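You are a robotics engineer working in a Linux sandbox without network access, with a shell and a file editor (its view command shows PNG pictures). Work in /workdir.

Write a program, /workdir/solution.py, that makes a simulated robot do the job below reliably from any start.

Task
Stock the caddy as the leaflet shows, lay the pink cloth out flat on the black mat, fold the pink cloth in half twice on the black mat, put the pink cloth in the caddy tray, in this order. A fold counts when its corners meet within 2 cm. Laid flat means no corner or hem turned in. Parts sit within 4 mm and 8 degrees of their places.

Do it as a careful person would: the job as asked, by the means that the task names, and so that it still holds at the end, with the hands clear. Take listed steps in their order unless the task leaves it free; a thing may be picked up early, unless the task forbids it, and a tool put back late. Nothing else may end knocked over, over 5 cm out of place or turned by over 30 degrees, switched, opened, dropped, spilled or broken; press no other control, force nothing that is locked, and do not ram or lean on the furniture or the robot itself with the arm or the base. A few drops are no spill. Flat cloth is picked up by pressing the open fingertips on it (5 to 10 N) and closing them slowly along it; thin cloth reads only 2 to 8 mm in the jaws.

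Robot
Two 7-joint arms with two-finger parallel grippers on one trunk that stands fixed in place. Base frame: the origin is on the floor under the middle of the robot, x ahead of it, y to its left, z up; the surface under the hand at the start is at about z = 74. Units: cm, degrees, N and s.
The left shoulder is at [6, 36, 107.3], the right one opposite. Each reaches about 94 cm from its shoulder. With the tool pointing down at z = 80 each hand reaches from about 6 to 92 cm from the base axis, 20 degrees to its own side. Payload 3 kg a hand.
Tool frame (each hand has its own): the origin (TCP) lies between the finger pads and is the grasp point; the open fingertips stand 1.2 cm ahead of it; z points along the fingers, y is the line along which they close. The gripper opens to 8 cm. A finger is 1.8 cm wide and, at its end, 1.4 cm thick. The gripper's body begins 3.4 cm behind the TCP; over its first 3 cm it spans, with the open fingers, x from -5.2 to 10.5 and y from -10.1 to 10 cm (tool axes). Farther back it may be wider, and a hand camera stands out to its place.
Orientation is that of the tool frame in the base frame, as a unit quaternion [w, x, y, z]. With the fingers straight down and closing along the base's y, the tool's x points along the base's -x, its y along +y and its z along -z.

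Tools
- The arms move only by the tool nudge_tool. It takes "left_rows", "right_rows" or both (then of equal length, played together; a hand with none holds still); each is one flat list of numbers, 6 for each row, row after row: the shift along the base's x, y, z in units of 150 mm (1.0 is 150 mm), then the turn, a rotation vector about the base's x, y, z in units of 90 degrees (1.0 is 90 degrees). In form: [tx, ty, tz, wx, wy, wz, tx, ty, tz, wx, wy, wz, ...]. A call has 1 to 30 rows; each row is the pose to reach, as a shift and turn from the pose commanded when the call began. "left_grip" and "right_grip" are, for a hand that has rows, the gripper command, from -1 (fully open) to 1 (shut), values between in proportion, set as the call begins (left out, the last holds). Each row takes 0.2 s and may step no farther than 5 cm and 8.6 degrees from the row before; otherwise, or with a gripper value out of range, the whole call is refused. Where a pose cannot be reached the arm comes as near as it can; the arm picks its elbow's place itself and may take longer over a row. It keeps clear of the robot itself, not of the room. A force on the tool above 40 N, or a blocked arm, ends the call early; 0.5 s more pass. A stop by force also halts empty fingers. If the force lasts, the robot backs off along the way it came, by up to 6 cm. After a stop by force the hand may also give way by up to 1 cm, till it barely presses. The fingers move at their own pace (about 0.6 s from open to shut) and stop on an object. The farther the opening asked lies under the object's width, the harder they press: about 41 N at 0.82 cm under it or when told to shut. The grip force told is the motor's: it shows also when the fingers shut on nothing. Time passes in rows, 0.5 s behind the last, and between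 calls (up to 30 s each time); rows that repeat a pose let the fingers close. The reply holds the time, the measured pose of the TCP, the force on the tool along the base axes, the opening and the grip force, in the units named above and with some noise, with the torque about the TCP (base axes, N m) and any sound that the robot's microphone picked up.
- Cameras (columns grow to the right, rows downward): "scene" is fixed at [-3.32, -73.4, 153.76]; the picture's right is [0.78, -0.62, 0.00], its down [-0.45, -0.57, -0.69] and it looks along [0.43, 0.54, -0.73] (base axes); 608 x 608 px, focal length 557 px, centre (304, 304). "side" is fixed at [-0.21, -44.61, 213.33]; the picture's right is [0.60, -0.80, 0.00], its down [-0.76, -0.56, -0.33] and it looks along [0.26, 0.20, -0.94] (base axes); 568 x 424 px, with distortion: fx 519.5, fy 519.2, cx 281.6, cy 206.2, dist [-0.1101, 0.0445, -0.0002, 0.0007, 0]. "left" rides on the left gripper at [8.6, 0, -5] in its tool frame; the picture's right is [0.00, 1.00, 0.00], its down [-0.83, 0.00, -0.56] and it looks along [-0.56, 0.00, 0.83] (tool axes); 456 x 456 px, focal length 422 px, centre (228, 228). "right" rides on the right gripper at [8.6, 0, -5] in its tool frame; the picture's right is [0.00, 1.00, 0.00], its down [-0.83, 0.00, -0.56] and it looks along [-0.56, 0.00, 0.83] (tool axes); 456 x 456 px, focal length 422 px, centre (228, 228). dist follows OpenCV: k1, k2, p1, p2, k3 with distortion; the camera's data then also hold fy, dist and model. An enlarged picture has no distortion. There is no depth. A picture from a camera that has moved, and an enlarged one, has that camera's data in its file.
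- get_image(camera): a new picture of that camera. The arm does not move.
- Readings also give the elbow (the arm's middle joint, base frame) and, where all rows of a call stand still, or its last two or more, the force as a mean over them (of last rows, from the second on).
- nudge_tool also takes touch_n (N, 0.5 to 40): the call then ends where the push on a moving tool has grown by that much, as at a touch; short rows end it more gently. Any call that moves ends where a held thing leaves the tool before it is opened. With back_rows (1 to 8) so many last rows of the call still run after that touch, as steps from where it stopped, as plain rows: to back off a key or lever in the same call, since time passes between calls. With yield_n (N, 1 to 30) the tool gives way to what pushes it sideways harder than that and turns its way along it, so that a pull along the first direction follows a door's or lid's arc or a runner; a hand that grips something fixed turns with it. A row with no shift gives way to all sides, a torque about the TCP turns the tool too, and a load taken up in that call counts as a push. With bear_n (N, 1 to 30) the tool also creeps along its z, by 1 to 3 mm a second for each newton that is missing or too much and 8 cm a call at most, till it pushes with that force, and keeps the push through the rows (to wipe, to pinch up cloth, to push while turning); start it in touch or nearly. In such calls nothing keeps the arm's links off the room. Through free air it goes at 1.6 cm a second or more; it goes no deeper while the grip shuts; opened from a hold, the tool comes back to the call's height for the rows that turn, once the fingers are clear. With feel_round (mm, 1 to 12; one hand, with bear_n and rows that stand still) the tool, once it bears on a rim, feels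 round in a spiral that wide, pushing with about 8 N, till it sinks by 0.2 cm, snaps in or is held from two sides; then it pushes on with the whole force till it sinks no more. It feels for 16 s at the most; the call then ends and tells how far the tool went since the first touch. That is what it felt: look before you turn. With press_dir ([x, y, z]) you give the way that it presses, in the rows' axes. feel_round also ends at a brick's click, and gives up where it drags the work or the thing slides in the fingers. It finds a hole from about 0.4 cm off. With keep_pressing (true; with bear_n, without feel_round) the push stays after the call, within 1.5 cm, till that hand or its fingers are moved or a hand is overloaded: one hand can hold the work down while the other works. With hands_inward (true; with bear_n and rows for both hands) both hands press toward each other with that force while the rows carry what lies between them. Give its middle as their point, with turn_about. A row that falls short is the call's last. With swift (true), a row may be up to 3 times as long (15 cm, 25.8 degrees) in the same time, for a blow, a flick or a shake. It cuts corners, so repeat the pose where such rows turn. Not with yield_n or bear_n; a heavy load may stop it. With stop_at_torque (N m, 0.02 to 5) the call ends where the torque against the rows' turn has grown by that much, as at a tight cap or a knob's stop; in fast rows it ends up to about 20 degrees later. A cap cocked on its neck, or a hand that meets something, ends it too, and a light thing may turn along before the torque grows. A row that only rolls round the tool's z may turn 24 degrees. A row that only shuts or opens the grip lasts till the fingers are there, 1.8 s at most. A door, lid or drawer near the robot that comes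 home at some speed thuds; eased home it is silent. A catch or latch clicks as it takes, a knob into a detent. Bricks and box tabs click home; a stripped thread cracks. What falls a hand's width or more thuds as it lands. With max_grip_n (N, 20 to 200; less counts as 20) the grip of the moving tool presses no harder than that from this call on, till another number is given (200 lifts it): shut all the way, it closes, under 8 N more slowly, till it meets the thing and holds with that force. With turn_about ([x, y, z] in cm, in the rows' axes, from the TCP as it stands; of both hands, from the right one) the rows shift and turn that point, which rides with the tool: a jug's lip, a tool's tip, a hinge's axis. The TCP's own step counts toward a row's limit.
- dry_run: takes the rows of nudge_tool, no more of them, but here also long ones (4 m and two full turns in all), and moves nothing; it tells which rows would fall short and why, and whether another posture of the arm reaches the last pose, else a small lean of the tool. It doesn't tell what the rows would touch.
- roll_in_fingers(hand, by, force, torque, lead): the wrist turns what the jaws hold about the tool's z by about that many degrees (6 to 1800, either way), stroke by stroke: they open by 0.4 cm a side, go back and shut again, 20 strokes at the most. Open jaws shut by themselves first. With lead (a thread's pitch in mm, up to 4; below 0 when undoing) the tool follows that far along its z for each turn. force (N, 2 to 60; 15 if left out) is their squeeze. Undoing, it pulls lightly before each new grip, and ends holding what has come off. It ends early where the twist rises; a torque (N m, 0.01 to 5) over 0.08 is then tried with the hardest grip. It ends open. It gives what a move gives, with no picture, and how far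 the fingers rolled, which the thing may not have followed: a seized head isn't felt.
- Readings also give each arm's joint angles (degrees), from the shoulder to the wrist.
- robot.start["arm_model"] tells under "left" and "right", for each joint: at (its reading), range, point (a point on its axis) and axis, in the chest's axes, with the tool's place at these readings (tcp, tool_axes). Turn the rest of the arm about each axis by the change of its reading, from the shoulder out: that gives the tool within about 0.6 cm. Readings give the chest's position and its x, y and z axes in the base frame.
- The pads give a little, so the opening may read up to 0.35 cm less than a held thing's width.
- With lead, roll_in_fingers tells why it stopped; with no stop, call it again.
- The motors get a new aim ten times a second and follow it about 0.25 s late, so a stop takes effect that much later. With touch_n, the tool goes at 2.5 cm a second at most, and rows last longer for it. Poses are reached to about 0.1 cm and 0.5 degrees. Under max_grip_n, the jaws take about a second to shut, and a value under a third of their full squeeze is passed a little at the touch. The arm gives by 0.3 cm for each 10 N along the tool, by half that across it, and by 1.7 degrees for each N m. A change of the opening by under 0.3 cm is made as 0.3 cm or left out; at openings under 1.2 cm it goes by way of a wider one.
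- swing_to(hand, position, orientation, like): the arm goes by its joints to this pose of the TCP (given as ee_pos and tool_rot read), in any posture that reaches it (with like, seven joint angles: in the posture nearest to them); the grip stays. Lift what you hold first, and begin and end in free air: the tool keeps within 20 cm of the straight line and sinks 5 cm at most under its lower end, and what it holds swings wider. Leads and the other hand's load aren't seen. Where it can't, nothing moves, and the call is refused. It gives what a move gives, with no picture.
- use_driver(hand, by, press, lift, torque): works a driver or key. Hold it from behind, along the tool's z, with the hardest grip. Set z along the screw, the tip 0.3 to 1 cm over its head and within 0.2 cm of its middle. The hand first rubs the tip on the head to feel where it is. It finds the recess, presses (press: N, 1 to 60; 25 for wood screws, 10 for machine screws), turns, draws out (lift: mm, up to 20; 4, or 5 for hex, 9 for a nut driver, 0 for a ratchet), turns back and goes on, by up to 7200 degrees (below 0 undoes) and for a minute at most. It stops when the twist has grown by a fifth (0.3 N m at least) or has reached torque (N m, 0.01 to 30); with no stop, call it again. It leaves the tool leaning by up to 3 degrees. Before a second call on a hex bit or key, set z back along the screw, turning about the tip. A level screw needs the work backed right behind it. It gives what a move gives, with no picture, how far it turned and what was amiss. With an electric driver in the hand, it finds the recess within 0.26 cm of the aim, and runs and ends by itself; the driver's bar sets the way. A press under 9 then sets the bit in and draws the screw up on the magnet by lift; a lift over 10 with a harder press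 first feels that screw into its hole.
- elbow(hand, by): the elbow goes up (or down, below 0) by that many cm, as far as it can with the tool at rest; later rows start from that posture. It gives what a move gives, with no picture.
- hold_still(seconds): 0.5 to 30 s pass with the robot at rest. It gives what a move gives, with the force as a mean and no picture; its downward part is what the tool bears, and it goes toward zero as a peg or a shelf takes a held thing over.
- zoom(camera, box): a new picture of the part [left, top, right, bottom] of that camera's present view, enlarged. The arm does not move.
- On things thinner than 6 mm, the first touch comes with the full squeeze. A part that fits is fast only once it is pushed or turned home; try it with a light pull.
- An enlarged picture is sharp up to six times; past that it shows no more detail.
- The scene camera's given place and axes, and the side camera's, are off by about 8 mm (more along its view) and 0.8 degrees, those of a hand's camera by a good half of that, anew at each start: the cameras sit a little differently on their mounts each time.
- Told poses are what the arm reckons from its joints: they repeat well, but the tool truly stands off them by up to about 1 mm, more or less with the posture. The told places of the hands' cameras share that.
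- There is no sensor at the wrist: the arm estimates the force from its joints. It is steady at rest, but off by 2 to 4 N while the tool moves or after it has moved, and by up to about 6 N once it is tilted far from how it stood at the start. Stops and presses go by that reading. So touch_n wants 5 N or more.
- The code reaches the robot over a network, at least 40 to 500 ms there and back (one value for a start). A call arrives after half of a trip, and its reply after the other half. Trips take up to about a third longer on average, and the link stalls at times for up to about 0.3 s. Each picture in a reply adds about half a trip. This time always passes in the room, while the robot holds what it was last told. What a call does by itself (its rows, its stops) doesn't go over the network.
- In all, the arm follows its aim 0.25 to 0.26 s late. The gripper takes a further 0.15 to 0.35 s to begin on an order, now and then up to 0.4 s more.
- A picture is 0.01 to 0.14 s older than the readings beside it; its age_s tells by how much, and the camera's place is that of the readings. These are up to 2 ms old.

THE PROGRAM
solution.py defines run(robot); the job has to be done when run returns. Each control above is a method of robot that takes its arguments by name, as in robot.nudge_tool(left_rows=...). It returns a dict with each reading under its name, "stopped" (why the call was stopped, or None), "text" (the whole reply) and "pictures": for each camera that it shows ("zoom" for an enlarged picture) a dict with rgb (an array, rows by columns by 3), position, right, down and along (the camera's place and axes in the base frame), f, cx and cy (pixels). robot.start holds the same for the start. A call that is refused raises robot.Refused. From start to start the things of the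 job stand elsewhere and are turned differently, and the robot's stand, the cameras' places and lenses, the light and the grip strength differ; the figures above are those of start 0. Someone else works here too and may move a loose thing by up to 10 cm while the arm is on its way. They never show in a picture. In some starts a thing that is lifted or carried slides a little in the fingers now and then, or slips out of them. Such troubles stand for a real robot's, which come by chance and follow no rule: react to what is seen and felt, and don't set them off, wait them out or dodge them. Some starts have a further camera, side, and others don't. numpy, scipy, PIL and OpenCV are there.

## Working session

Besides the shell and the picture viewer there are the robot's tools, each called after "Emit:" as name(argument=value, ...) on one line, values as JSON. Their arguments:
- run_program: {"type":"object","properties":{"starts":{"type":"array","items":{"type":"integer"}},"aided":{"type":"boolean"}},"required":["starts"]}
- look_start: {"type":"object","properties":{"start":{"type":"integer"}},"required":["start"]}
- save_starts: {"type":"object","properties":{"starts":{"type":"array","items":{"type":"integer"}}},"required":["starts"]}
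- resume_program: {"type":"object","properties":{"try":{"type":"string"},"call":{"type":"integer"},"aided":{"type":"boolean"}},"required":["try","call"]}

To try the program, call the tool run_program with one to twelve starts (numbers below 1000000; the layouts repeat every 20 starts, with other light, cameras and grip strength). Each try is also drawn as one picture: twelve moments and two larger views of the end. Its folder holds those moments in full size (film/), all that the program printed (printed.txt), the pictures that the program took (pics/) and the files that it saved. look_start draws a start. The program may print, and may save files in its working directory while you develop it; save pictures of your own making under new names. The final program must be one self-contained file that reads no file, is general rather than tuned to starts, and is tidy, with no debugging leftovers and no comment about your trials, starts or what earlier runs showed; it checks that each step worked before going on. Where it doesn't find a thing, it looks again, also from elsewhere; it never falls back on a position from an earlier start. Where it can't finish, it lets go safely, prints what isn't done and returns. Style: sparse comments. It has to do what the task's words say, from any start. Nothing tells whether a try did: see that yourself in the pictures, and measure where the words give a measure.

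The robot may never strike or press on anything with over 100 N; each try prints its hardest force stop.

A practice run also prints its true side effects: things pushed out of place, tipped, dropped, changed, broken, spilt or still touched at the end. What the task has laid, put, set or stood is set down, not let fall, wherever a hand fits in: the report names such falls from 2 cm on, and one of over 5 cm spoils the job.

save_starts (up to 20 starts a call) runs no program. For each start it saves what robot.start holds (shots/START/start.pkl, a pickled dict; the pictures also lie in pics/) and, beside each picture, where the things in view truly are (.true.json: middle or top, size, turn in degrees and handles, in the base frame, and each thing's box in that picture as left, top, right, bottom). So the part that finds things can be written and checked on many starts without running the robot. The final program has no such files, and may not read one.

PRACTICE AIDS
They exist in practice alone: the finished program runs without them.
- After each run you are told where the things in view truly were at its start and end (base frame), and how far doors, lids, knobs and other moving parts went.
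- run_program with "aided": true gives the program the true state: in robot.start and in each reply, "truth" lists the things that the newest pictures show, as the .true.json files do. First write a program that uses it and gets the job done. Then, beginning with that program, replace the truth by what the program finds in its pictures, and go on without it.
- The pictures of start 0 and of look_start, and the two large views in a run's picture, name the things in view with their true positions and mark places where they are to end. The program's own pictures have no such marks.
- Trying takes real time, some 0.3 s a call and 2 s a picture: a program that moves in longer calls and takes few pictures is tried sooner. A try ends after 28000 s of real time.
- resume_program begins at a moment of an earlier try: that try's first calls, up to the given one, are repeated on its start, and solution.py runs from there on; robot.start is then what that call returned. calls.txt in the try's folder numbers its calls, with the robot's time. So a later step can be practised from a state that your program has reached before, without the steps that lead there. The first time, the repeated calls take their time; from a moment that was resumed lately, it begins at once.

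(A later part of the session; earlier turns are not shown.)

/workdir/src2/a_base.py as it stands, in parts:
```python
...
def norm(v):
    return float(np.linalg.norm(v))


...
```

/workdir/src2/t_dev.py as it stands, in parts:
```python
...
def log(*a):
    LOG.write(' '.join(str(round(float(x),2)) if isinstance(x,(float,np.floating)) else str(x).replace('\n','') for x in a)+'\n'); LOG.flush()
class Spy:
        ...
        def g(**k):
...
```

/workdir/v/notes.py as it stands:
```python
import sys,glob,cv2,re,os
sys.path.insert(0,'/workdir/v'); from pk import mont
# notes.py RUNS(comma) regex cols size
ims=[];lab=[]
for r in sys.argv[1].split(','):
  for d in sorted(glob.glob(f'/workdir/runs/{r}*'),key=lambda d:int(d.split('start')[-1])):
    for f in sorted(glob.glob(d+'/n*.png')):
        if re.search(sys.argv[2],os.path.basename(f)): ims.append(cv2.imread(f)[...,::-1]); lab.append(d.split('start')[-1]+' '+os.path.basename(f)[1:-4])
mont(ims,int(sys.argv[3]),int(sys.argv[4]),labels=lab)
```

View /workdir/v/m.png

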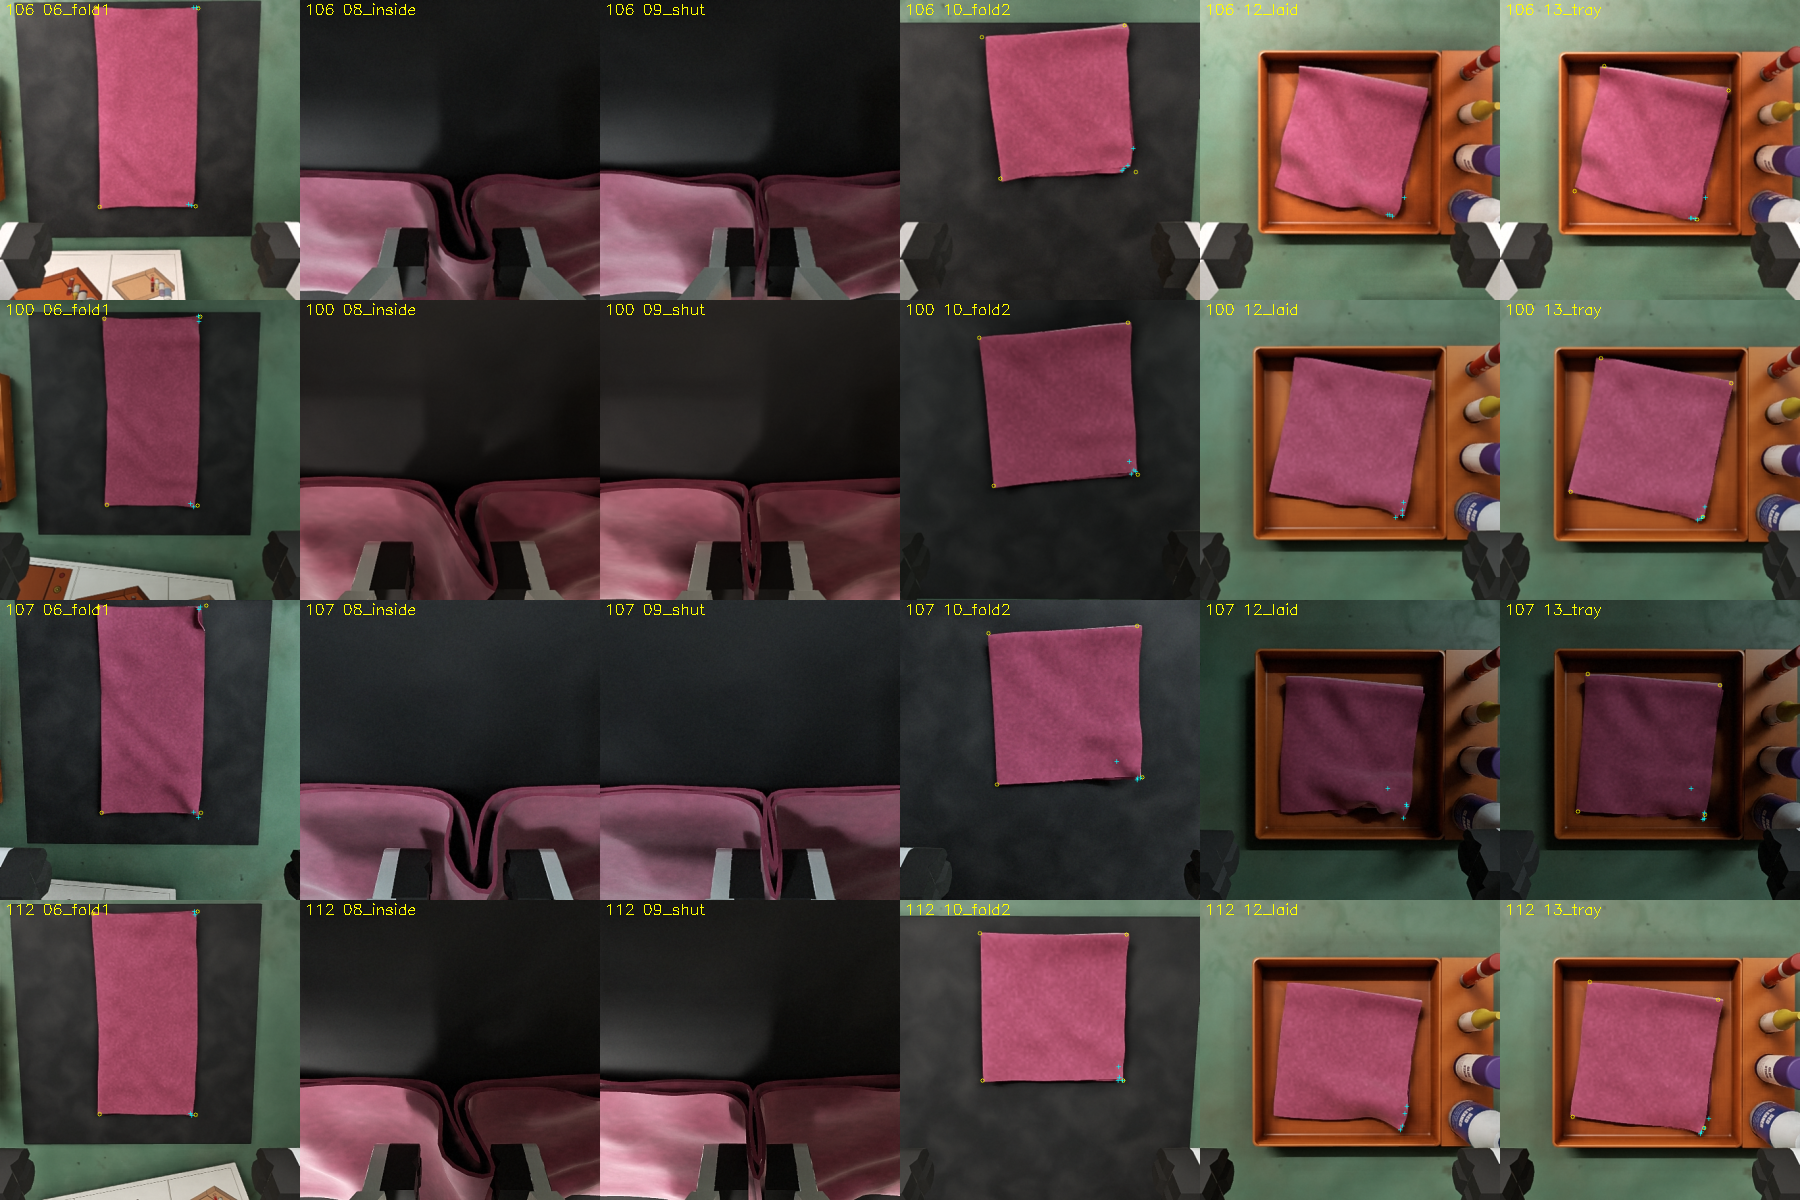

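```bash
cd /workdir && rm -f v/m.png; python3 v/notes.py 097_start107,097_start113 'kite|triangle|toward|away|drawn|brushed|fold1' 6 300; cp v/m.png v/m1.png; python3 - <<'E'
import glob,re,numpy as np
np.set_printoptions(precision=1,suppress=True,linewidth=200,sign=' ')
for run in ('091','097'):
  for d in sorted(glob.glob(f'/workdir/runs/{run}*'),key=lambda d:int(d.split('start')[-1])):
    L=[]
    for l in open(d+'/log.txt'):
        m=re.match(r'\[(\d+)\] \d+ (\w+) (.*?) ?\| \((\[\[.*?\]\]), ([\d.]+)',l)
        if m: L.append((m[2],np.array(eval(m[4])),m[1],m[3]))
    n=0
    for k,(t,q,c,a) in enumerate(L):
        if t=='fold1':
            flat=L[k-1][1]; cc=flat[:,:2].mean(0)
            o=[int(np.argmax((flat[:,:2]-cc)@s)) for s in ([-1,-1],[-1,1],[1,1],[1,-1])]
            n+=1
            print(d.split('/')[-1],n,'rounds',sum(x[0]=='toward' for x in L[:k]),'kites',sum(x[0]=='kite' for x in L[:k]),o,L[k-1][0],flat[o,2]-74.4,'short',re.findall(r'\[[^\[\]]*\]',L[k-1][3])[-1],'-> fold1 %.1f %.1f'%(np.linalg.norm(q[o[0]]-q[o[1]]),np.linalg.norm(q[o[3]]-q[o[2]])))
E
```

```text
091_start0 1 rounds 2 kites 3 [1, 2, 3, 0] brushed [ 0.   0.5  1.2  0.3] short [0.  0.  0.3 0. ] -> fold1 0.6 1.6
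091_start0 2 rounds 4 kites 7 [0, 1, 2, 3] brushed [ 0.4  0.   0.6  1.2] short [0.  0.3 0.3 0.1] -> fold1 0.4 1.3
091_start1 1 rounds 1 kites 2 [2, 3, 0, 1] drawn [ 0.3  0.3  0.   0. ] short [0.2 0.3 0.3 0. ] -> fold1 0.8 0.7
091_start2 1 rounds 1 kites 1 [0, 1, 2, 3] drawn [ 0.6  0.   0.   0.7] short [0.  0.  0.5 0.5] -> fold1 1.0 0.4
091_start3 1 rounds 1 kites 1 [0, 3, 2, 1] drawn [ 0.   0.   0.5  0. ] short [0.1 0.4 0.2 0.2] -> fold1 0.5 0.5
091_start3 2 rounds 4 kites 2 [0, 3, 2, 1] drawn [ 0.   0.   0.2  0. ] short [0.  0.3 0.2 0.1] -> fold1 0.7 0.3
091_start5 1 rounds 5 kites 1 [0, 3, 2, 1] drawn [ 0.2  0.1  0.4  0. ] short [0.2 0.5 0.9 0.3] -> fold1 0.6 1.3
091_start6 1 rounds 1 kites 1 [0, 1, 2, 3] drawn [ 0.4  0.   0.   1. ] short [0.  0.  0.2 0. ] -> fold1 0.5 0.6
091_start6 2 rounds 3 kites 4 [1, 2, 3, 0] brushed [ 0.   0.3  0.9  0. ] short [0.1 0.3 0.2 0. ] -> fold1 0.4 0.9
091_start12 1 rounds 2 kites 3 [0, 1, 2, 3] drawn [ 0.2  0.   0.2  0. ] short [0.1 0.4 0.3 0.3] -> fold1 0.4 1.0
091_start12 2 rounds 4 kites 7 [2, 3, 0, 1] drawn [ 0.3  0.   0.8  0. ] short [0.2 0.1 0.1 0.9] -> fold1 0.9 0.8
091_start13 1 rounds 1 kites 1 [0, 1, 2, 3] drawn [ 0.3  0.2  0.   0. ] short [0.  0.5 0.5 0. ] -> fold1 0.5 0.8
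091_start13 2 rounds 2 kites 5 [1, 2, 3, 0] drawn [ 0.  0.  0.  0.] short [0.2 0.5 0.4 0. ] -> fold1 0.5 0.4
091_start14 1 rounds 2 kites 2 [0, 1, 2, 3] drawn [ 0.   0.   0.1  0. ] short [0.2 0.  0.3 0.2] -> fold1 0.6 0.5
091_start16 1 rounds 1 kites 1 [0, 3, 2, 1] drawn [ 0.6  0.4  0.   0. ] short [0.  0.  0.3 0. ] -> fold1 0.8 0.5
091_start18 1 rounds 1 kites 1 [0, 3, 2, 1] drawn [ 0.5  0.   0.   0. ] short [0.1 0.  0.1 0.1] -> fold1 0.7 0.5
097_start100 1 rounds 1 kites 1 [0, 1, 2, 3] drawn [ 0.2  0.   0.   0. ] short [0.  0.2 0.3 0.3] -> fold1 0.7 0.8
097_start101 1 rounds 2 kites 4 [2, 1, 0, 3] drawn [ 0.1  0.   0.7  0. ] short [0.3 0.2 0.2 0.7] -> fold1 0.7 0.8
097_start101 2 rounds 6 kites 8 [2, 1, 0, 3] drawn [ 0.   0.1  0.9  0. ] short [0.  0.3 0.4 0.8] -> fold1 1.1 0.7
097_start101 3 rounds 8 kites 9 [2, 1, 0, 3] drawn [ 0.   0.   0.9  0. ] short [0.  0.1 0.3 0.3] -> fold1 0.6 2.4
097_start101 4 rounds 11 kites 12 [1, 0, 3, 2] drawn [ 0.2  0.7  0.   0. ] short [0.3 0.1 0.2 0. ] -> fold1 1.3 0.2
097_start101 5 rounds 12 kites 14 [0, 3, 2, 1] drawn [ 1.   0.   0.5  0. ] short [0.1 0.2 0.2 0.8] -> fold1 0.8 1.0
097_start102 1 rounds 1 kites 4 [2, 3, 0, 1] brushed [ 0.1  0.   0.   1.7] short [0.  0.2 0.2 0.3] -> fold1 0.8 1.1
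097_start102 2 rounds 3 kites 7 [1, 2, 3, 0] drawn [ 0.   0.   0.   0.3] short [0.6 0.6 0.3 0.3] -> fold1 0.2 0.6
097_start102 3 rounds 4 kites 9 [3, 2, 1, 0] drawn [ 0.6  0.5  0.1  0.2] short [0.  0.1 0.6 0. ] -> fold1 1.3 0.4
097_start102 4 rounds 7 kites 13 [0, 1, 2, 3] drawn [ 0.7  0.   0.   0. ] short [0.1 0.5 0.3 0.2] -> fold1 0.6 0.7
097_start102 5 rounds 8 kites 24 [3, 0, 1, 2] drawn [ 0.   0.6  0.   0. ] short [0.1 0.3 0.2 0. ] -> fold1 0.4 0.5
097_start103 1 rounds 2 kites 2 [0, 3, 2, 1] drawn [ 0.   0.   0.4  0.4] short [0.  0.7 0.5 0.1] -> fold1 0.8 1.0
097_start103 2 rounds 4 kites 9 [2, 3, 0, 1] drawn [ 0.3  0.9  0.   2.2] short [0.  0.6 0.5 0.2] -> fold1 1.2 2.4
097_start105 1 rounds 2 kites 2 [0, 1, 2, 3] drawn [ 0.2  0.   0.2  0. ] short [0.1 0.2 0.3 0.1] -> fold1 0.6 0.6
097_start105 2 rounds 4 kites 3 [0, 1, 2, 3] drawn [ 0.  0.  0.  0.] short [0.3 0.  0.5 0.1] -> fold1 1.0 0.4
097_start106 1 rounds 1 kites 1 [0, 1, 2, 3] drawn [ 0.2  0.2  0.   0. ] short [0.  0.8 0.5 0. ] -> fold1 0.6 0.6
097_start107 1 rounds 1 kites 1 [0, 3, 2, 1] drawn [ 0.5  1.9  0.5  0.3] short [0.1 0.4 0.3 0.5] -> fold1 2.3 1.0
097_start111 1 rounds 1 kites 2 [2, 3, 0, 1] drawn [ 0.2  0.   0.3  0.8] short [0.  0.3 0.3 0. ] -> fold1 0.5 0.8
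097_start111 2 rounds 2 kites 3 [2, 3, 0, 1] brushed [ 0.   2.   0.5  0.3] short [0.1 0.3 0.  0.2] -> fold1 2.2 0.9
097_start111 3 rounds 3 kites 6 [2, 3, 0, 1] brushed [ 0.1  1.6  0.1  0.5] short [0.1 0.3 0.3 0.2] -> fold1 2.2 1.0
097_start112 1 rounds 1 kites 1 [0, 1, 2, 3] drawn [ 0.2  0.   0.6  0. ] short [0.1 0.  0.  0.2] -> fold1 0.5 0.6
097_start113 1 rounds 1 kites 1 [2, 3, 0, 1] drawn [ 0.   0.1  0.   1. ] short [0.1 0.4 0.5 0. ] -> fold1 0.5 0.7
097_start114 1 rounds 1 kites 2 [0, 1, 2, 3] drawn [ 0.8  0.   0.1  0. ] short [0.  0.1 0.6 0. ] -> fold1 0.8 0.4
097_start114 2 rounds 2 kites 7 [2, 1, 0, 3] drawn [ 0.7  1.   0.2  0.7] short [0.  0.5 0.3 0. ] -> fold1 1.7 0.7
097_start114 3 rounds 4 kites 12 [1, 0, 3, 2] drawn [ 0.9  0.   1.1  0. ] short [0.5 0.5 0.4 0. ] -> fold1 0.6 1.2
097_start114 4 rounds 5 kites 13 [1, 0, 3, 2] drawn [ 1.2  0.2  0.9  0. ] short [0.3 0.4 0.1 0. ] -> fold1 0.8 0.8
097_start114 5 rounds 8 kites 16 [3, 2, 1, 0] drawn [ 0.2  0.   0.8  0.4] short [0.4 0.1 0.9 0. ] -> fold1 0.3 2.0
097_start118 1 rounds 3 kites 5 [1, 0, 3, 2] brushed [ 0.8  0.3  0.8  0.1] short [0.5 0.3 0.1 0.1] -> fold1 0.8 0.9
```

View /workdir/v/m1.png

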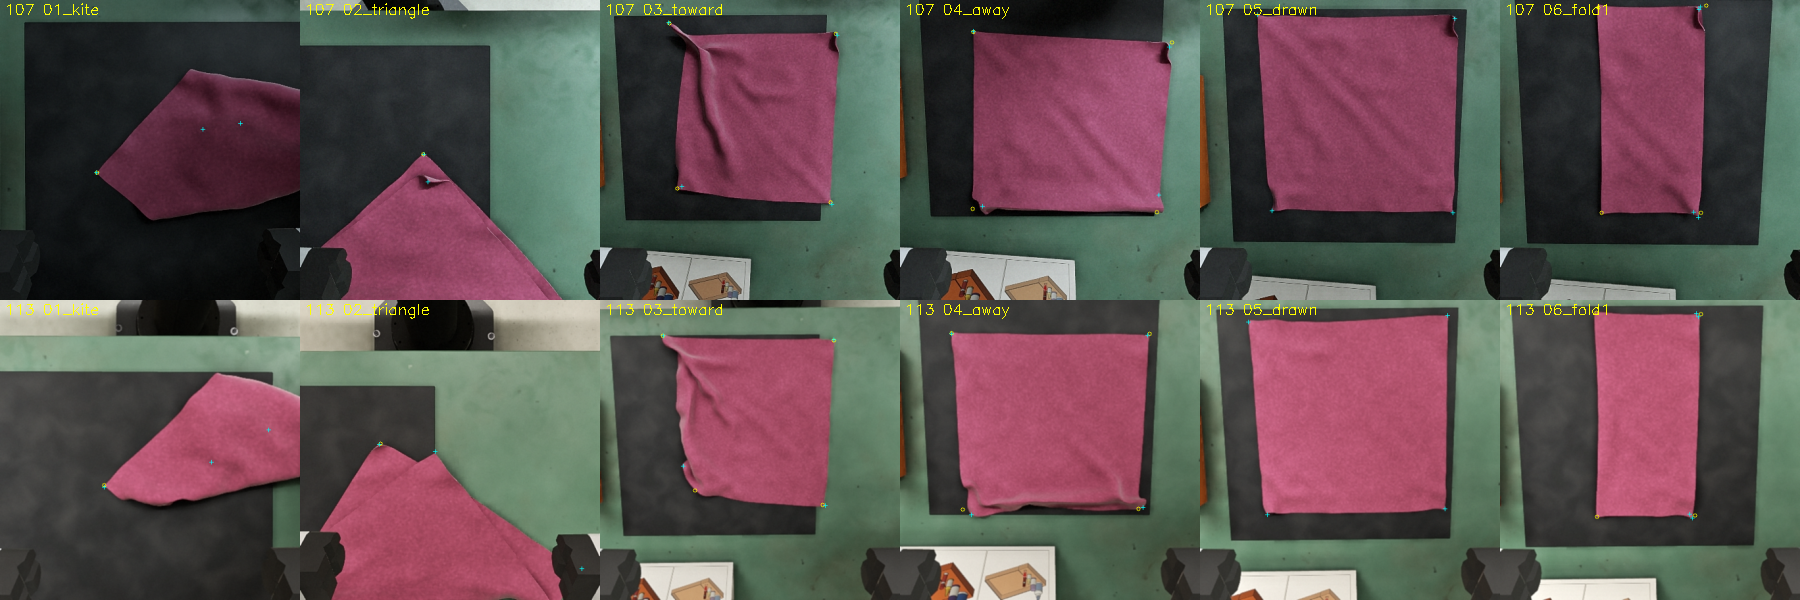

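```bash
cd /workdir && rm -f v/m.png; python3 v/notes.py 097_start105,097_start111,097_start101,097_start114,097_start102 'beak|inside|shut' 9 210; grep -h -E " shut |pinch \{'right'.*(9[0-9]|8[0-9])\.[0-9], 1[56]" runs/097_start{105,111,101,114,102}/log.txt | cut -c1-150
```

```text
   pinch {'right': ([51.2, 11.7, 75.8, 90.3, 16.0, 0.0], 0.22)}
   pinch {'right': ([51.2, 11.5, 75.8, 90.3, 16.0, 0.0], 0.42)}
[235] 573 shut 0.32 0.42 | ([[37.9, 20.0, 74.8], [39.1, 19.9, 75.0], [63.0, 21.8, 75.8], [62.7, 21.4, 75.5]], 0.42, 79.3, [1.2, 25.2])
   pinch {'right': ([51.1, 11.6, 75.8, 90.5, 16.0, 0.0], 0.38)}
[373] 941 shut 0.48 0.38 | ([[39.3, 22.3, 74.7], [40.4, 22.4, 74.6], [63.0, 22.1, 75.0], [62.9, 22.3, 74.9]], 0.43, 79.1, [1.1, 23.7])
   pinch {'right': ([51.3, -8.0, 75.8, 89.9, 16.0, 0.0], 0.2)}
   pinch {'right': ([51.3, -8.2, 75.8, 89.9, 16.0, 0.0], 0.4)}
[213] 427 shut 0.23 0.39 | ([[63.3, 1.3, 75.1], [63.7, 1.8, 74.4], [38.0, 0.0, 74.4], [38.6, -0.1, 74.7]], 0.43, 79.3, [0.9, 25.8])
   pinch {'right': ([51.2, -8.3, 75.8, 89.6, 16.0, 0.0], 0.32)}
[321] 671 shut 0.48 0.3 | ([[63.1, 2.5, 75.3], [63.2, 2.4, 74.4], [39.7, 2.4, 75.1], [40.5, 1.6, 76.8]], 0.42, 79.0, [2.0, 23.5])
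   pinch {'right': ([51.1, -8.4, 75.8, 89.4, 16.0, 0.0], 0.38)}
[489] 1069 shut 0.46 0.38 | ([[63.0, 2.1, 75.2], [62.8, 2.1, 74.4], [39.4, 2.4, 74.7], [40.5, 1.6, 76.2]], 0.43, 79.1, [2.0, 23.6])
   pinch {'right': ([56.2, -13.6, 75.8, 90.1, 16.0, 0.0], 0.17)}
   pinch {'right': ([56.2, -13.8, 75.8, 90.1, 16.0, 0.0], 0.38)}
[311] 699 shut 0.35 0.38 | ([[68.5, -4.7, 75.2], [43.3, -2.4, 74.8], [42.7, -2.6, 75.0], [68.7, -4.6, 74.4]], 0.45, 78.9, [0.8, 26.1])
   pinch {'right': ([56.2, -13.5, 75.9, 90.0, 16.0, 0.0], 0.38)}
[534] 1269 shut 0.42 0.38 | ([[66.7, -3.0, 75.9], [45.2, -3.2, 75.0], [44.4, -2.5, 75.1], [67.3, -3.1, 75.4]], 0.42, 79.1, [1.1, 22.9])
   pinch {'right': ([56.2, -13.6, 75.8, 90.6, 16.0, 0.0], 0.42)}
[689] 1654 shut 0.45 0.38 | ([[67.0, -3.1, 76.9], [44.8, -2.8, 74.9], [44.2, -2.8, 75.0], [66.3, -4.9, 75.4]], 0.42, 79.0, [2.4, 22.9])
   pinch {'right': ([56.1, -13.8, 75.8, 90.0, 16.0, 0.0], 0.28)}
   pinch {'right': ([56.1, -13.9, 75.7, 90.0, 16.0, 0.0], 0.42)}
[941] 2245 shut 0.42 0.38 | ([[45.2, -3.1, 76.1], [44.6, -2.5, 74.7], [67.7, -2.7, 74.7], [67.8, -2.9, 74.8]], 0.42, 79.0, [1.6, 23.2])
   pinch {'right': ([56.2, -13.4, 75.7, 90.3, 16.0, 0.0], 0.38)}
[1065] 2557 shut 0.24 0.28 | ([[43.2, -3.2, 74.4], [68.7, -3.3, 74.7], [68.3, -3.4, 75.8], [43.9, -3.1, 74.9]], 0.43, 79.1, [1.2, 25.5])
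   pinch {'right': ([60.8, -15.6, 75.7, 90.0, 16.0, 0.0], 0.34)}
[213] 403 shut 0.4 0.32 | ([[48.0, -5.3, 74.4], [48.8, -5.4, 74.7], [73.4, -5.3, 75.0], [73.2, -5.0, 75.0]], 0.44, 78.8, [0.9, 25.4])
   pinch {'right': ([61.2, -15.6, 75.8, 90.5, 16.0, 0.0], 0.34)}
[392] 827 shut 0.36 0.34 | ([[73.5, -5.3, 74.9], [48.7, -5.7, 75.9], [47.9, -5.5, 74.5], [73.6, -5.4, 74.4]], 0.44, 79.0, [1.6, 25.7])
   pinch {'right': ([60.9, -15.7, 75.8, 90.4, 16.0, 0.0], 0.34)}
[606] 1328 shut 0.41 0.34 | ([[49.1, -5.1, 74.8], [49.1, -5.2, 74.4], [72.5, -5.0, 75.1], [71.7, -5.5, 76.0]], 0.42, 78.9, [1.3, 23.4])
   pinch {'right': ([60.7, -16.0, 75.8, 90.0, 16.0, 0.0], 0.36)}
[712] 1568 shut 0.41 0.34 | ([[49.1, -5.0, 75.1], [49.0, -5.1, 74.4], [72.2, -5.0, 74.9], [71.8, -5.2, 75.7]], 0.43, 78.9, [0.9, 23.2])
   pinch {'right': ([60.8, -16.0, 75.7, 90.3, 16.0, 0.0], 0.31)}
[935] 2049 shut 0.22 0.31 | ([[73.6, -5.5, 74.4], [71.9, -6.8, 75.4], [48.6, -6.0, 74.5], [48.7, -5.8, 74.4]], 0.44, 78.9, [2.4, 25.0])
   pinch {'right': ([61.0, 1.7, 75.8, 89.5, 16.0, 0.0], 0.38)}
[237] 476 shut 0.41 0.38 | ([[72.5, 12.3, 75.2], [72.7, 12.1, 75.1], [49.4, 12.7, 74.8], [49.9, 12.9, 74.8]], 0.42, 79.0, [0.5, 23.3])
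   pinch {'right': ([61.2, 1.4, 75.8, 90.1, 16.0, 0.0], 0.4)}
[427] 901 shut 0.49 0.38 | ([[73.3, 11.9, 74.6], [48.7, 11.9, 74.8], [49.0, 11.6, 74.9], [72.6, 12.0, 74.8]], 0.44, 78.9, [0.7, 24.6])
   pinch {'right': ([60.9, 1.8, 75.8, 89.6, 16.0, 0.0], 0.41)}
[546] 1177 shut 0.47 0.38 | ([[72.7, 12.3, 74.9], [72.3, 12.2, 75.2], [49.5, 12.6, 75.4], [49.1, 12.4, 74.4]], 0.43, 79.0, [1.1, 23.6])
   pinch {'right': ([61.1, 1.9, 75.8, 89.7, 16.0, 0.0], 0.43)}
[759] 1683 shut 0.43 0.31 | ([[49.1, 12.4, 74.4], [49.6, 12.5, 74.6], [73.4, 12.2, 75.0], [73.5, 12.2, 74.8]], 0.43, 79.2, [0.5, 24.4])
   pinch {'right': ([61.1, 1.4, 75.8, 89.8, 16.0, 0.0], 0.38)}
[1031] 2347 shut 0.45 0.38 | ([[48.8, 11.9, 75.4], [73.2, 11.8, 74.7], [73.7, 11.6, 74.7], [48.7, 12.0, 75.1]], 0.45, 79.0, [0.5, 25.0])
```

View /workdir/v/m.png

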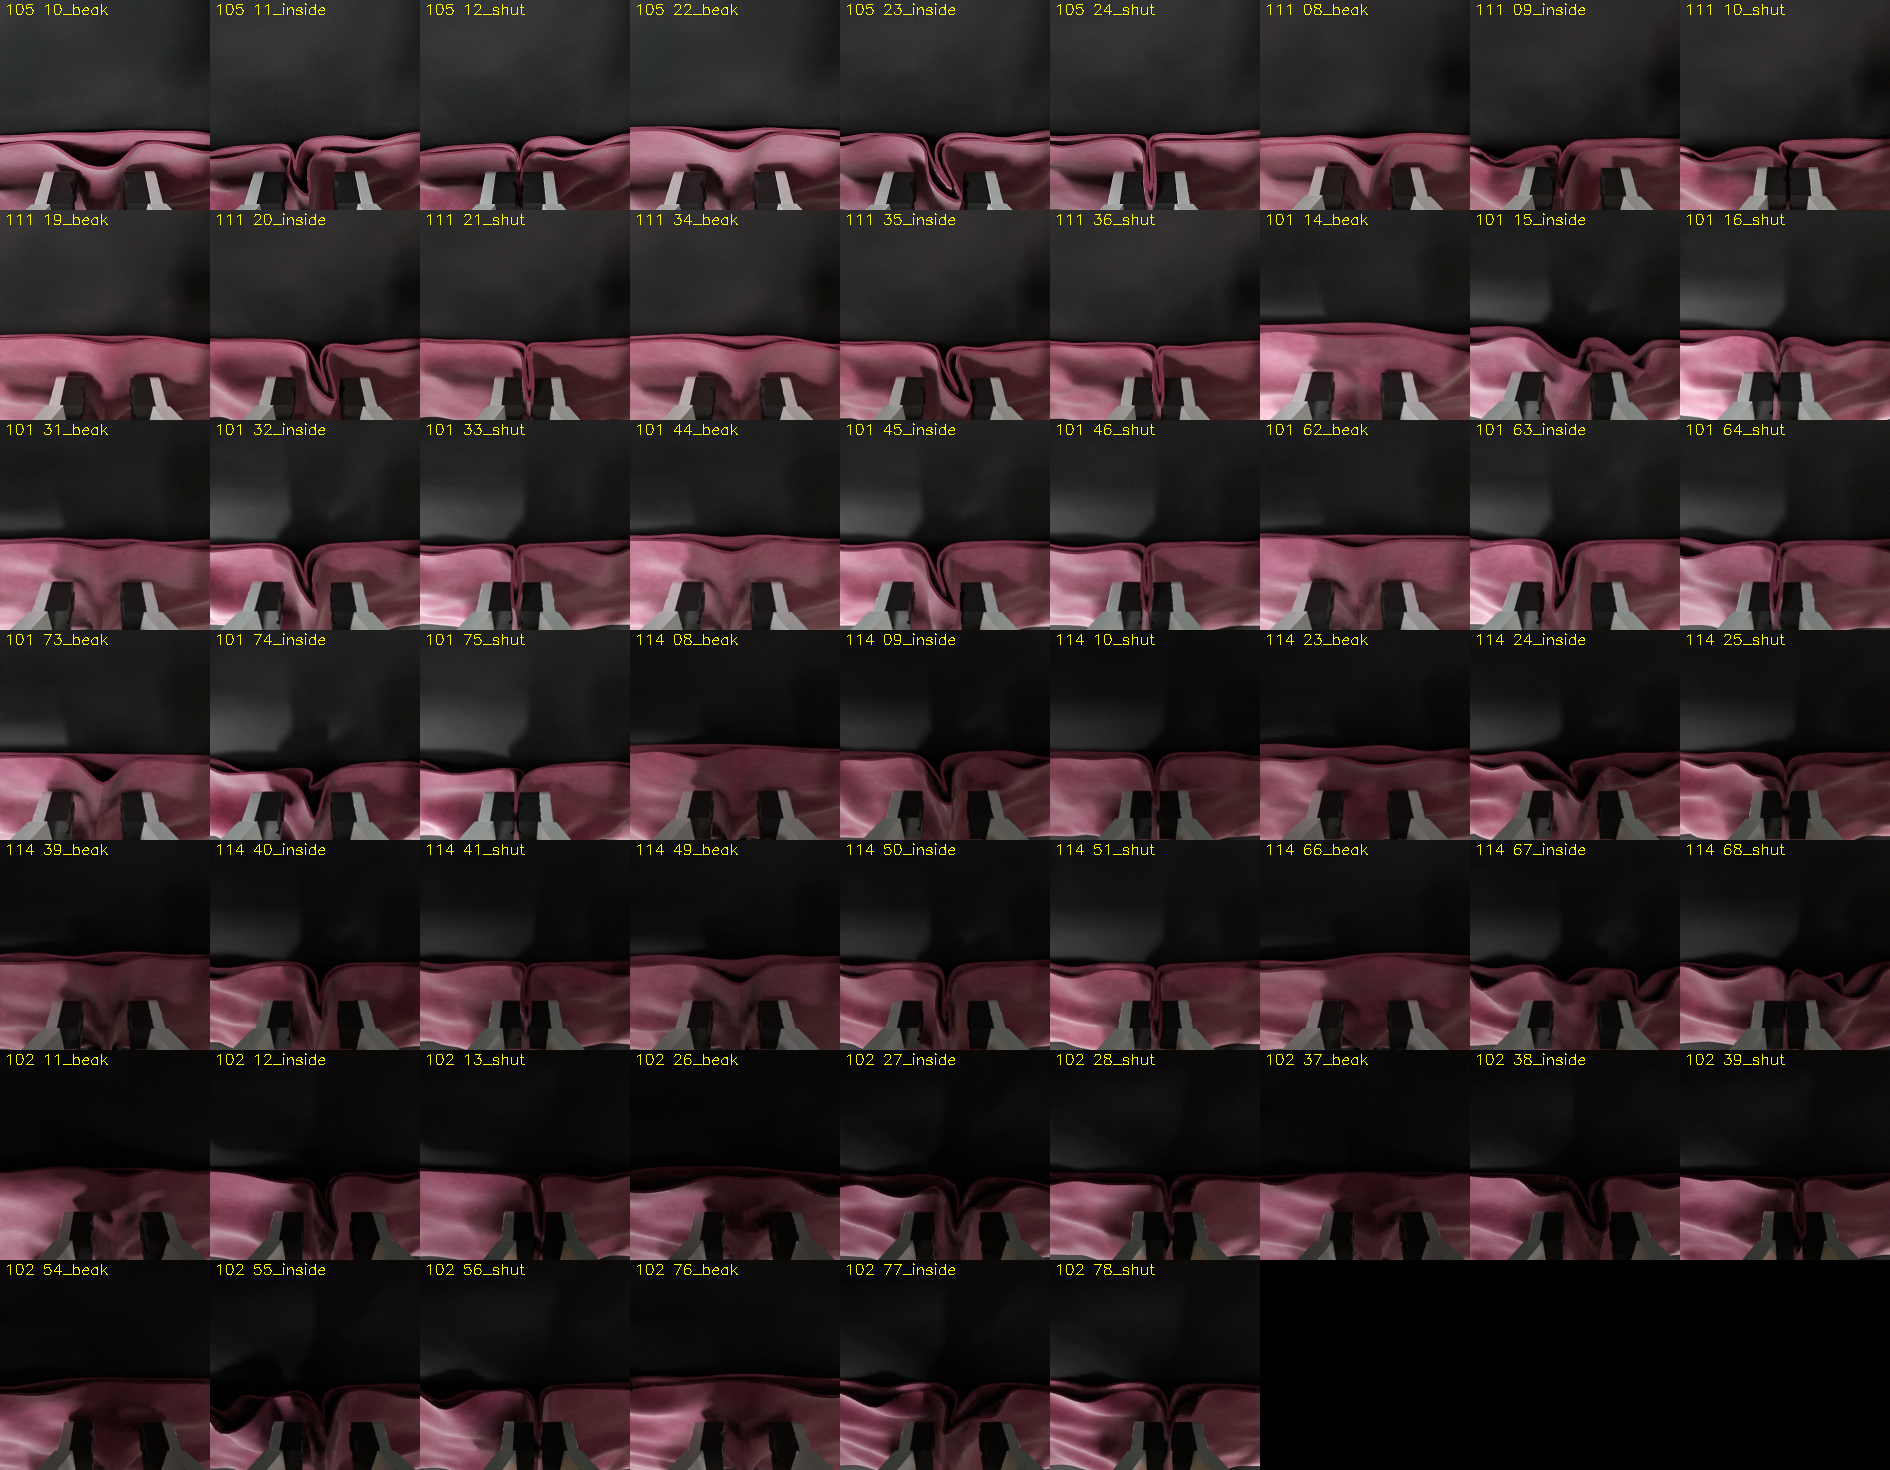

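```bash
cd /workdir && cat > v/skew.py <<'E'
import glob,re,sys,numpy as np
np.set_printoptions(precision=1,suppress=True,linewidth=200,sign=' ')
rows=[]
for run in sys.argv[1].split(','):
  for d in sorted(glob.glob(f'/workdir/runs/{run}*'),key=lambda d:int(d.split('start')[-1])):
    L=[];var=''
    for l in open(d+'/log.txt'):
        m=re.match(r'\[(\d+)\] \d+ (\w+) (.*?) ?\| \((\[\[.*?\]\]), ([\d.]+)',l)
        if m: L.append((m[2],np.array(eval(m[4])),m[1],m[3]))
        elif 'pinch' in l[:10]: L.append(('pinch',eval(l[9:]),0,0))
        elif l.startswith('VAR'): var=l.split()[1]
    for k,(t,q,c,a) in enumerate(L):
        if t=='fold1':
            flat=L[k-2][1]; cc=flat[:,:2].mean(0); g=L[k-1][1]
            o=[int(np.argmax((flat[:,:2]-cc)@s)) for s in ([-1,-1],[-1,1],[1,1],[1,-1])]
            fr=np.array([float(x) for x in re.findall(r'-?\d+\.\d*',a.split('[[')[1].split(']]')[0])]).reshape(4,2)
            u=fr[1]-fr[0]; u/=np.linalg.norm(u); mid=fr[:2].mean(0)
            x=(q[o,:2]-mid)@u
            far='left' if g['left'][0][0]>g['right'][0][0] else 'right'; near={'left':'right','right':'left'}[far]
            f=flat[o,:2]; sk=np.degrees(np.arccos(np.dot((f[3]-f[0]+f[2]-f[1])/np.linalg.norm(f[3]-f[0]+f[2]-f[1]),(f[1]-f[0]+f[2]-f[3])/np.linalg.norm(f[1]-f[0]+f[2]-f[3]))))-90
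            lo,up=(x[0]+x[3])/2,(x[1]+x[2])/2
            rows.append((far=='left',lo,up))
            print(d.split('/')[-1],var,far,'pitch',g[near][0][4],g[far][0][4],'yaw %.0f'%g[far][0][3],'flat skew %.1f'%sk,'lower %.2f upper %.2f s %.2f'%(lo,up,up-lo),'dy near %.1f far %.1f'%(g[near][0][1]-f[:2,1].mean(),g[far][0][1]-f[2:,1].mean()),o)
r=np.array(rows)
for k in (0,1): print('far left' if k else 'far right',r[r[:,0]==k,1:].mean(0).round(2).tolist(),r[r[:,0]==k,1:].std(0).round(2).tolist())
E
python3 v/skew.py 091,097
```

```text
091_start0 0 right pitch 15.0 0.0 yaw 1 flat skew -0.7 lower -0.10 upper -0.10 s 0.00 dy near 0.0 far 0.0 [1, 2, 3, 0]
091_start0 0 right pitch 15.0 0.0 yaw 1 flat skew -1.1 lower -0.15 upper 0.10 s 0.25 dy near -0.0 far -0.2 [0, 1, 2, 3]
091_start1 0 right pitch 15.0 0.0 yaw 1 flat skew -1.3 lower -0.20 upper 0.10 s 0.30 dy near -0.2 far -0.1 [2, 3, 0, 1]
091_start2 0 left pitch 15.0 0.0 yaw 3 flat skew -2.0 lower -0.30 upper 0.25 s 0.55 dy near -0.0 far -0.0 [0, 1, 2, 3]
091_start3 0 left pitch 15.0 12.0 yaw -1 flat skew -1.1 lower -0.49 upper -0.10 s 0.40 dy near 0.1 far 0.0 [0, 3, 2, 1]
091_start3 0 left pitch 15.0 10.0 yaw 2 flat skew -0.9 lower -0.20 upper 0.15 s 0.35 dy near 0.1 far 0.0 [0, 3, 2, 1]
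091_start5 0 left pitch 15.0 0.0 yaw 1 flat skew -0.3 lower -0.10 upper 0.20 s 0.30 dy near -0.1 far 0.3 [0, 3, 2, 1]
091_start6 0 right pitch 15.0 0.0 yaw 2 flat skew -1.7 lower -0.10 upper 0.35 s 0.45 dy near -0.2 far -0.1 [0, 1, 2, 3]
091_start6 0 right pitch 15.0 0.0 yaw 1 flat skew -0.8 lower -0.01 upper -0.20 s -0.20 dy near -0.0 far -0.2 [1, 2, 3, 0]
091_start12 0 right pitch 15.0 0.0 yaw 1 flat skew -1.7 lower -0.26 upper 0.10 s 0.35 dy near 0.1 far -0.2 [0, 1, 2, 3]
091_start12 0 right pitch 15.0 0.0 yaw 2 flat skew -2.9 lower -0.10 upper 0.45 s 0.55 dy near 0.4 far -0.2 [2, 3, 0, 1]
091_start13 0 right pitch 15.0 0.0 yaw 2 flat skew -1.3 lower -0.45 upper -0.10 s 0.35 dy near -0.0 far 0.0 [0, 1, 2, 3]
091_start13 0 right pitch 15.0 0.0 yaw 2 flat skew -1.3 lower -0.00 upper -0.10 s -0.10 dy near 0.1 far 0.0 [1, 2, 3, 0]
091_start14 0 right pitch 15.0 6.0 yaw 2 flat skew -1.3 lower -0.20 upper 0.20 s 0.40 dy near 0.2 far 0.0 [0, 1, 2, 3]
091_start16 0 left pitch 15.0 0.0 yaw 2 flat skew -1.3 lower -0.39 upper -0.20 s 0.19 dy near -0.0 far -0.1 [0, 3, 2, 1]
091_start18 0 right pitch 15.0 16.0 yaw 1 flat skew -1.4 lower -0.06 upper 0.45 s 0.50 dy near -0.4 far 0.0 [0, 3, 2, 1]
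097_start100 0 right pitch 15.0 0.0 yaw 1 flat skew -1.6 lower -0.45 upper 0.15 s 0.60 dy near 0.0 far 0.2 [0, 1, 2, 3]
097_start101 0 right pitch 15.0 0.0 yaw 1 flat skew -2.1 lower -0.25 upper 0.15 s 0.40 dy near 0.2 far -0.0 [2, 1, 0, 3]
097_start101 0 right pitch 15.0 0.0 yaw 2 flat skew -2.9 lower -0.60 upper -0.10 s 0.50 dy near 0.5 far -0.1 [2, 1, 0, 3]
097_start101 0 right pitch 15.0 0.0 yaw 2 flat skew -1.1 lower -0.81 upper -0.15 s 0.66 dy near 0.0 far 0.1 [2, 1, 0, 3]
097_start101 0 right pitch 15.0 0.0 yaw 0 flat skew -1.2 lower -0.15 upper 0.15 s 0.30 dy near -0.1 far -0.2 [1, 0, 3, 2]
097_start101 0 right pitch 15.0 0.0 yaw 1 flat skew -2.7 lower -0.25 upper 0.15 s 0.40 dy near -0.0 far -0.2 [0, 3, 2, 1]
097_start102 0 left pitch 15.0 0.0 yaw 1 flat skew -1.8 lower -0.44 upper 0.00 s 0.44 dy near 0.2 far -0.2 [2, 3, 0, 1]
097_start102 0 left pitch 15.0 0.0 yaw 1 flat skew -0.6 lower -0.40 upper -0.30 s 0.10 dy near -0.0 far 0.6 [1, 2, 3, 0]
097_start102 0 left pitch 15.0 0.0 yaw 1 flat skew -0.4 lower -0.63 upper -0.44 s 0.19 dy near 0.0 far 0.3 [3, 2, 1, 0]
097_start102 0 left pitch 15.0 0.0 yaw 2 flat skew -1.6 lower -0.44 upper -0.04 s 0.39 dy near -0.1 far -0.3 [0, 1, 2, 3]
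097_start102 0 left pitch 15.0 0.0 yaw 1 flat skew -0.7 lower 0.01 upper -0.10 s -0.10 dy near 0.2 far 0.2 [3, 0, 1, 2]
097_start103 0 left pitch 15.0 8.0 yaw 1 flat skew -1.6 lower -0.30 upper 0.10 s 0.40 dy near 0.1 far 0.1 [0, 3, 2, 1]
097_start103 0 left pitch 15.0 8.0 yaw 2 flat skew -3.5 lower -1.05 upper 0.15 s 1.20 dy near 0.2 far -0.2 [2, 3, 0, 1]
097_start105 0 left pitch 15.0 0.0 yaw 2 flat skew -1.3 lower -0.35 upper 0.15 s 0.50 dy near 0.1 far 0.2 [0, 1, 2, 3]
097_start105 0 left pitch 15.0 0.0 yaw 2 flat skew -0.9 lower -0.15 upper 0.45 s 0.60 dy near 0.2 far 0.4 [0, 1, 2, 3]
097_start106 0 right pitch 15.0 0.0 yaw 2 flat skew -0.6 lower -0.29 upper -0.10 s 0.20 dy near 0.1 far -0.0 [0, 1, 2, 3]
097_start107 0 left pitch 15.0 0.0 yaw 2 flat skew -3.8 lower -0.40 upper 0.40 s 0.80 dy near 0.4 far -0.2 [0, 3, 2, 1]
097_start111 0 right pitch 15.0 0.0 yaw 1 flat skew -0.8 lower -0.15 upper -0.15 s 0.00 dy near 0.2 far 0.0 [2, 3, 0, 1]
097_start111 0 right pitch 15.0 0.0 yaw 0 flat skew -3.0 lower -0.14 upper 0.46 s 0.60 dy near 0.7 far -0.0 [2, 3, 0, 1]
097_start111 0 right pitch 15.0 0.0 yaw -1 flat skew -3.3 lower -0.54 upper 0.36 s 0.90 dy near 0.7 far 0.1 [2, 3, 0, 1]
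097_start112 0 right pitch 15.0 -0.5 yaw 1 flat skew -1.8 lower 0.04 upper 0.40 s 0.35 dy near -0.0 far 0.1 [0, 1, 2, 3]
097_start113 0 right pitch 15.0 0.0 yaw 1 flat skew -1.5 lower -0.48 upper 0.01 s 0.49 dy near 0.0 far -0.5 [2, 3, 0, 1]
097_start114 0 right pitch 15.0 4.0 yaw 2 flat skew -1.5 lower -0.35 upper 0.15 s 0.50 dy near -0.0 far 0.1 [0, 1, 2, 3]
097_start114 0 right pitch 15.0 2.0 yaw 2 flat skew -2.3 lower -0.75 upper -0.15 s 0.60 dy near -0.0 far -0.4 [2, 1, 0, 3]
097_start114 0 right pitch 15.0 2.0 yaw 1 flat skew 2.0 lower 0.19 upper -0.20 s -0.40 dy near -0.4 far 0.0 [1, 0, 3, 2]
097_start114 0 right pitch 15.0 4.0 yaw 1 flat skew 1.1 lower 0.00 upper -0.25 s -0.25 dy near -0.4 far -0.1 [1, 0, 3, 2]
097_start114 0 right pitch 15.0 4.0 yaw 1 flat skew 1.8 lower 0.10 upper -0.70 s -0.80 dy near -0.2 far 0.5 [3, 2, 1, 0]
097_start118 0 right pitch 15.0 15.6 yaw 1 flat skew 0.0 lower -0.15 upper -0.15 s -0.00 dy near 0.2 far 0.5 [1, 0, 3, 2]
far right [-0.23, 0.04] [0.24, 0.26]
far left [-0.38, 0.05] [0.24, 0.24]
```

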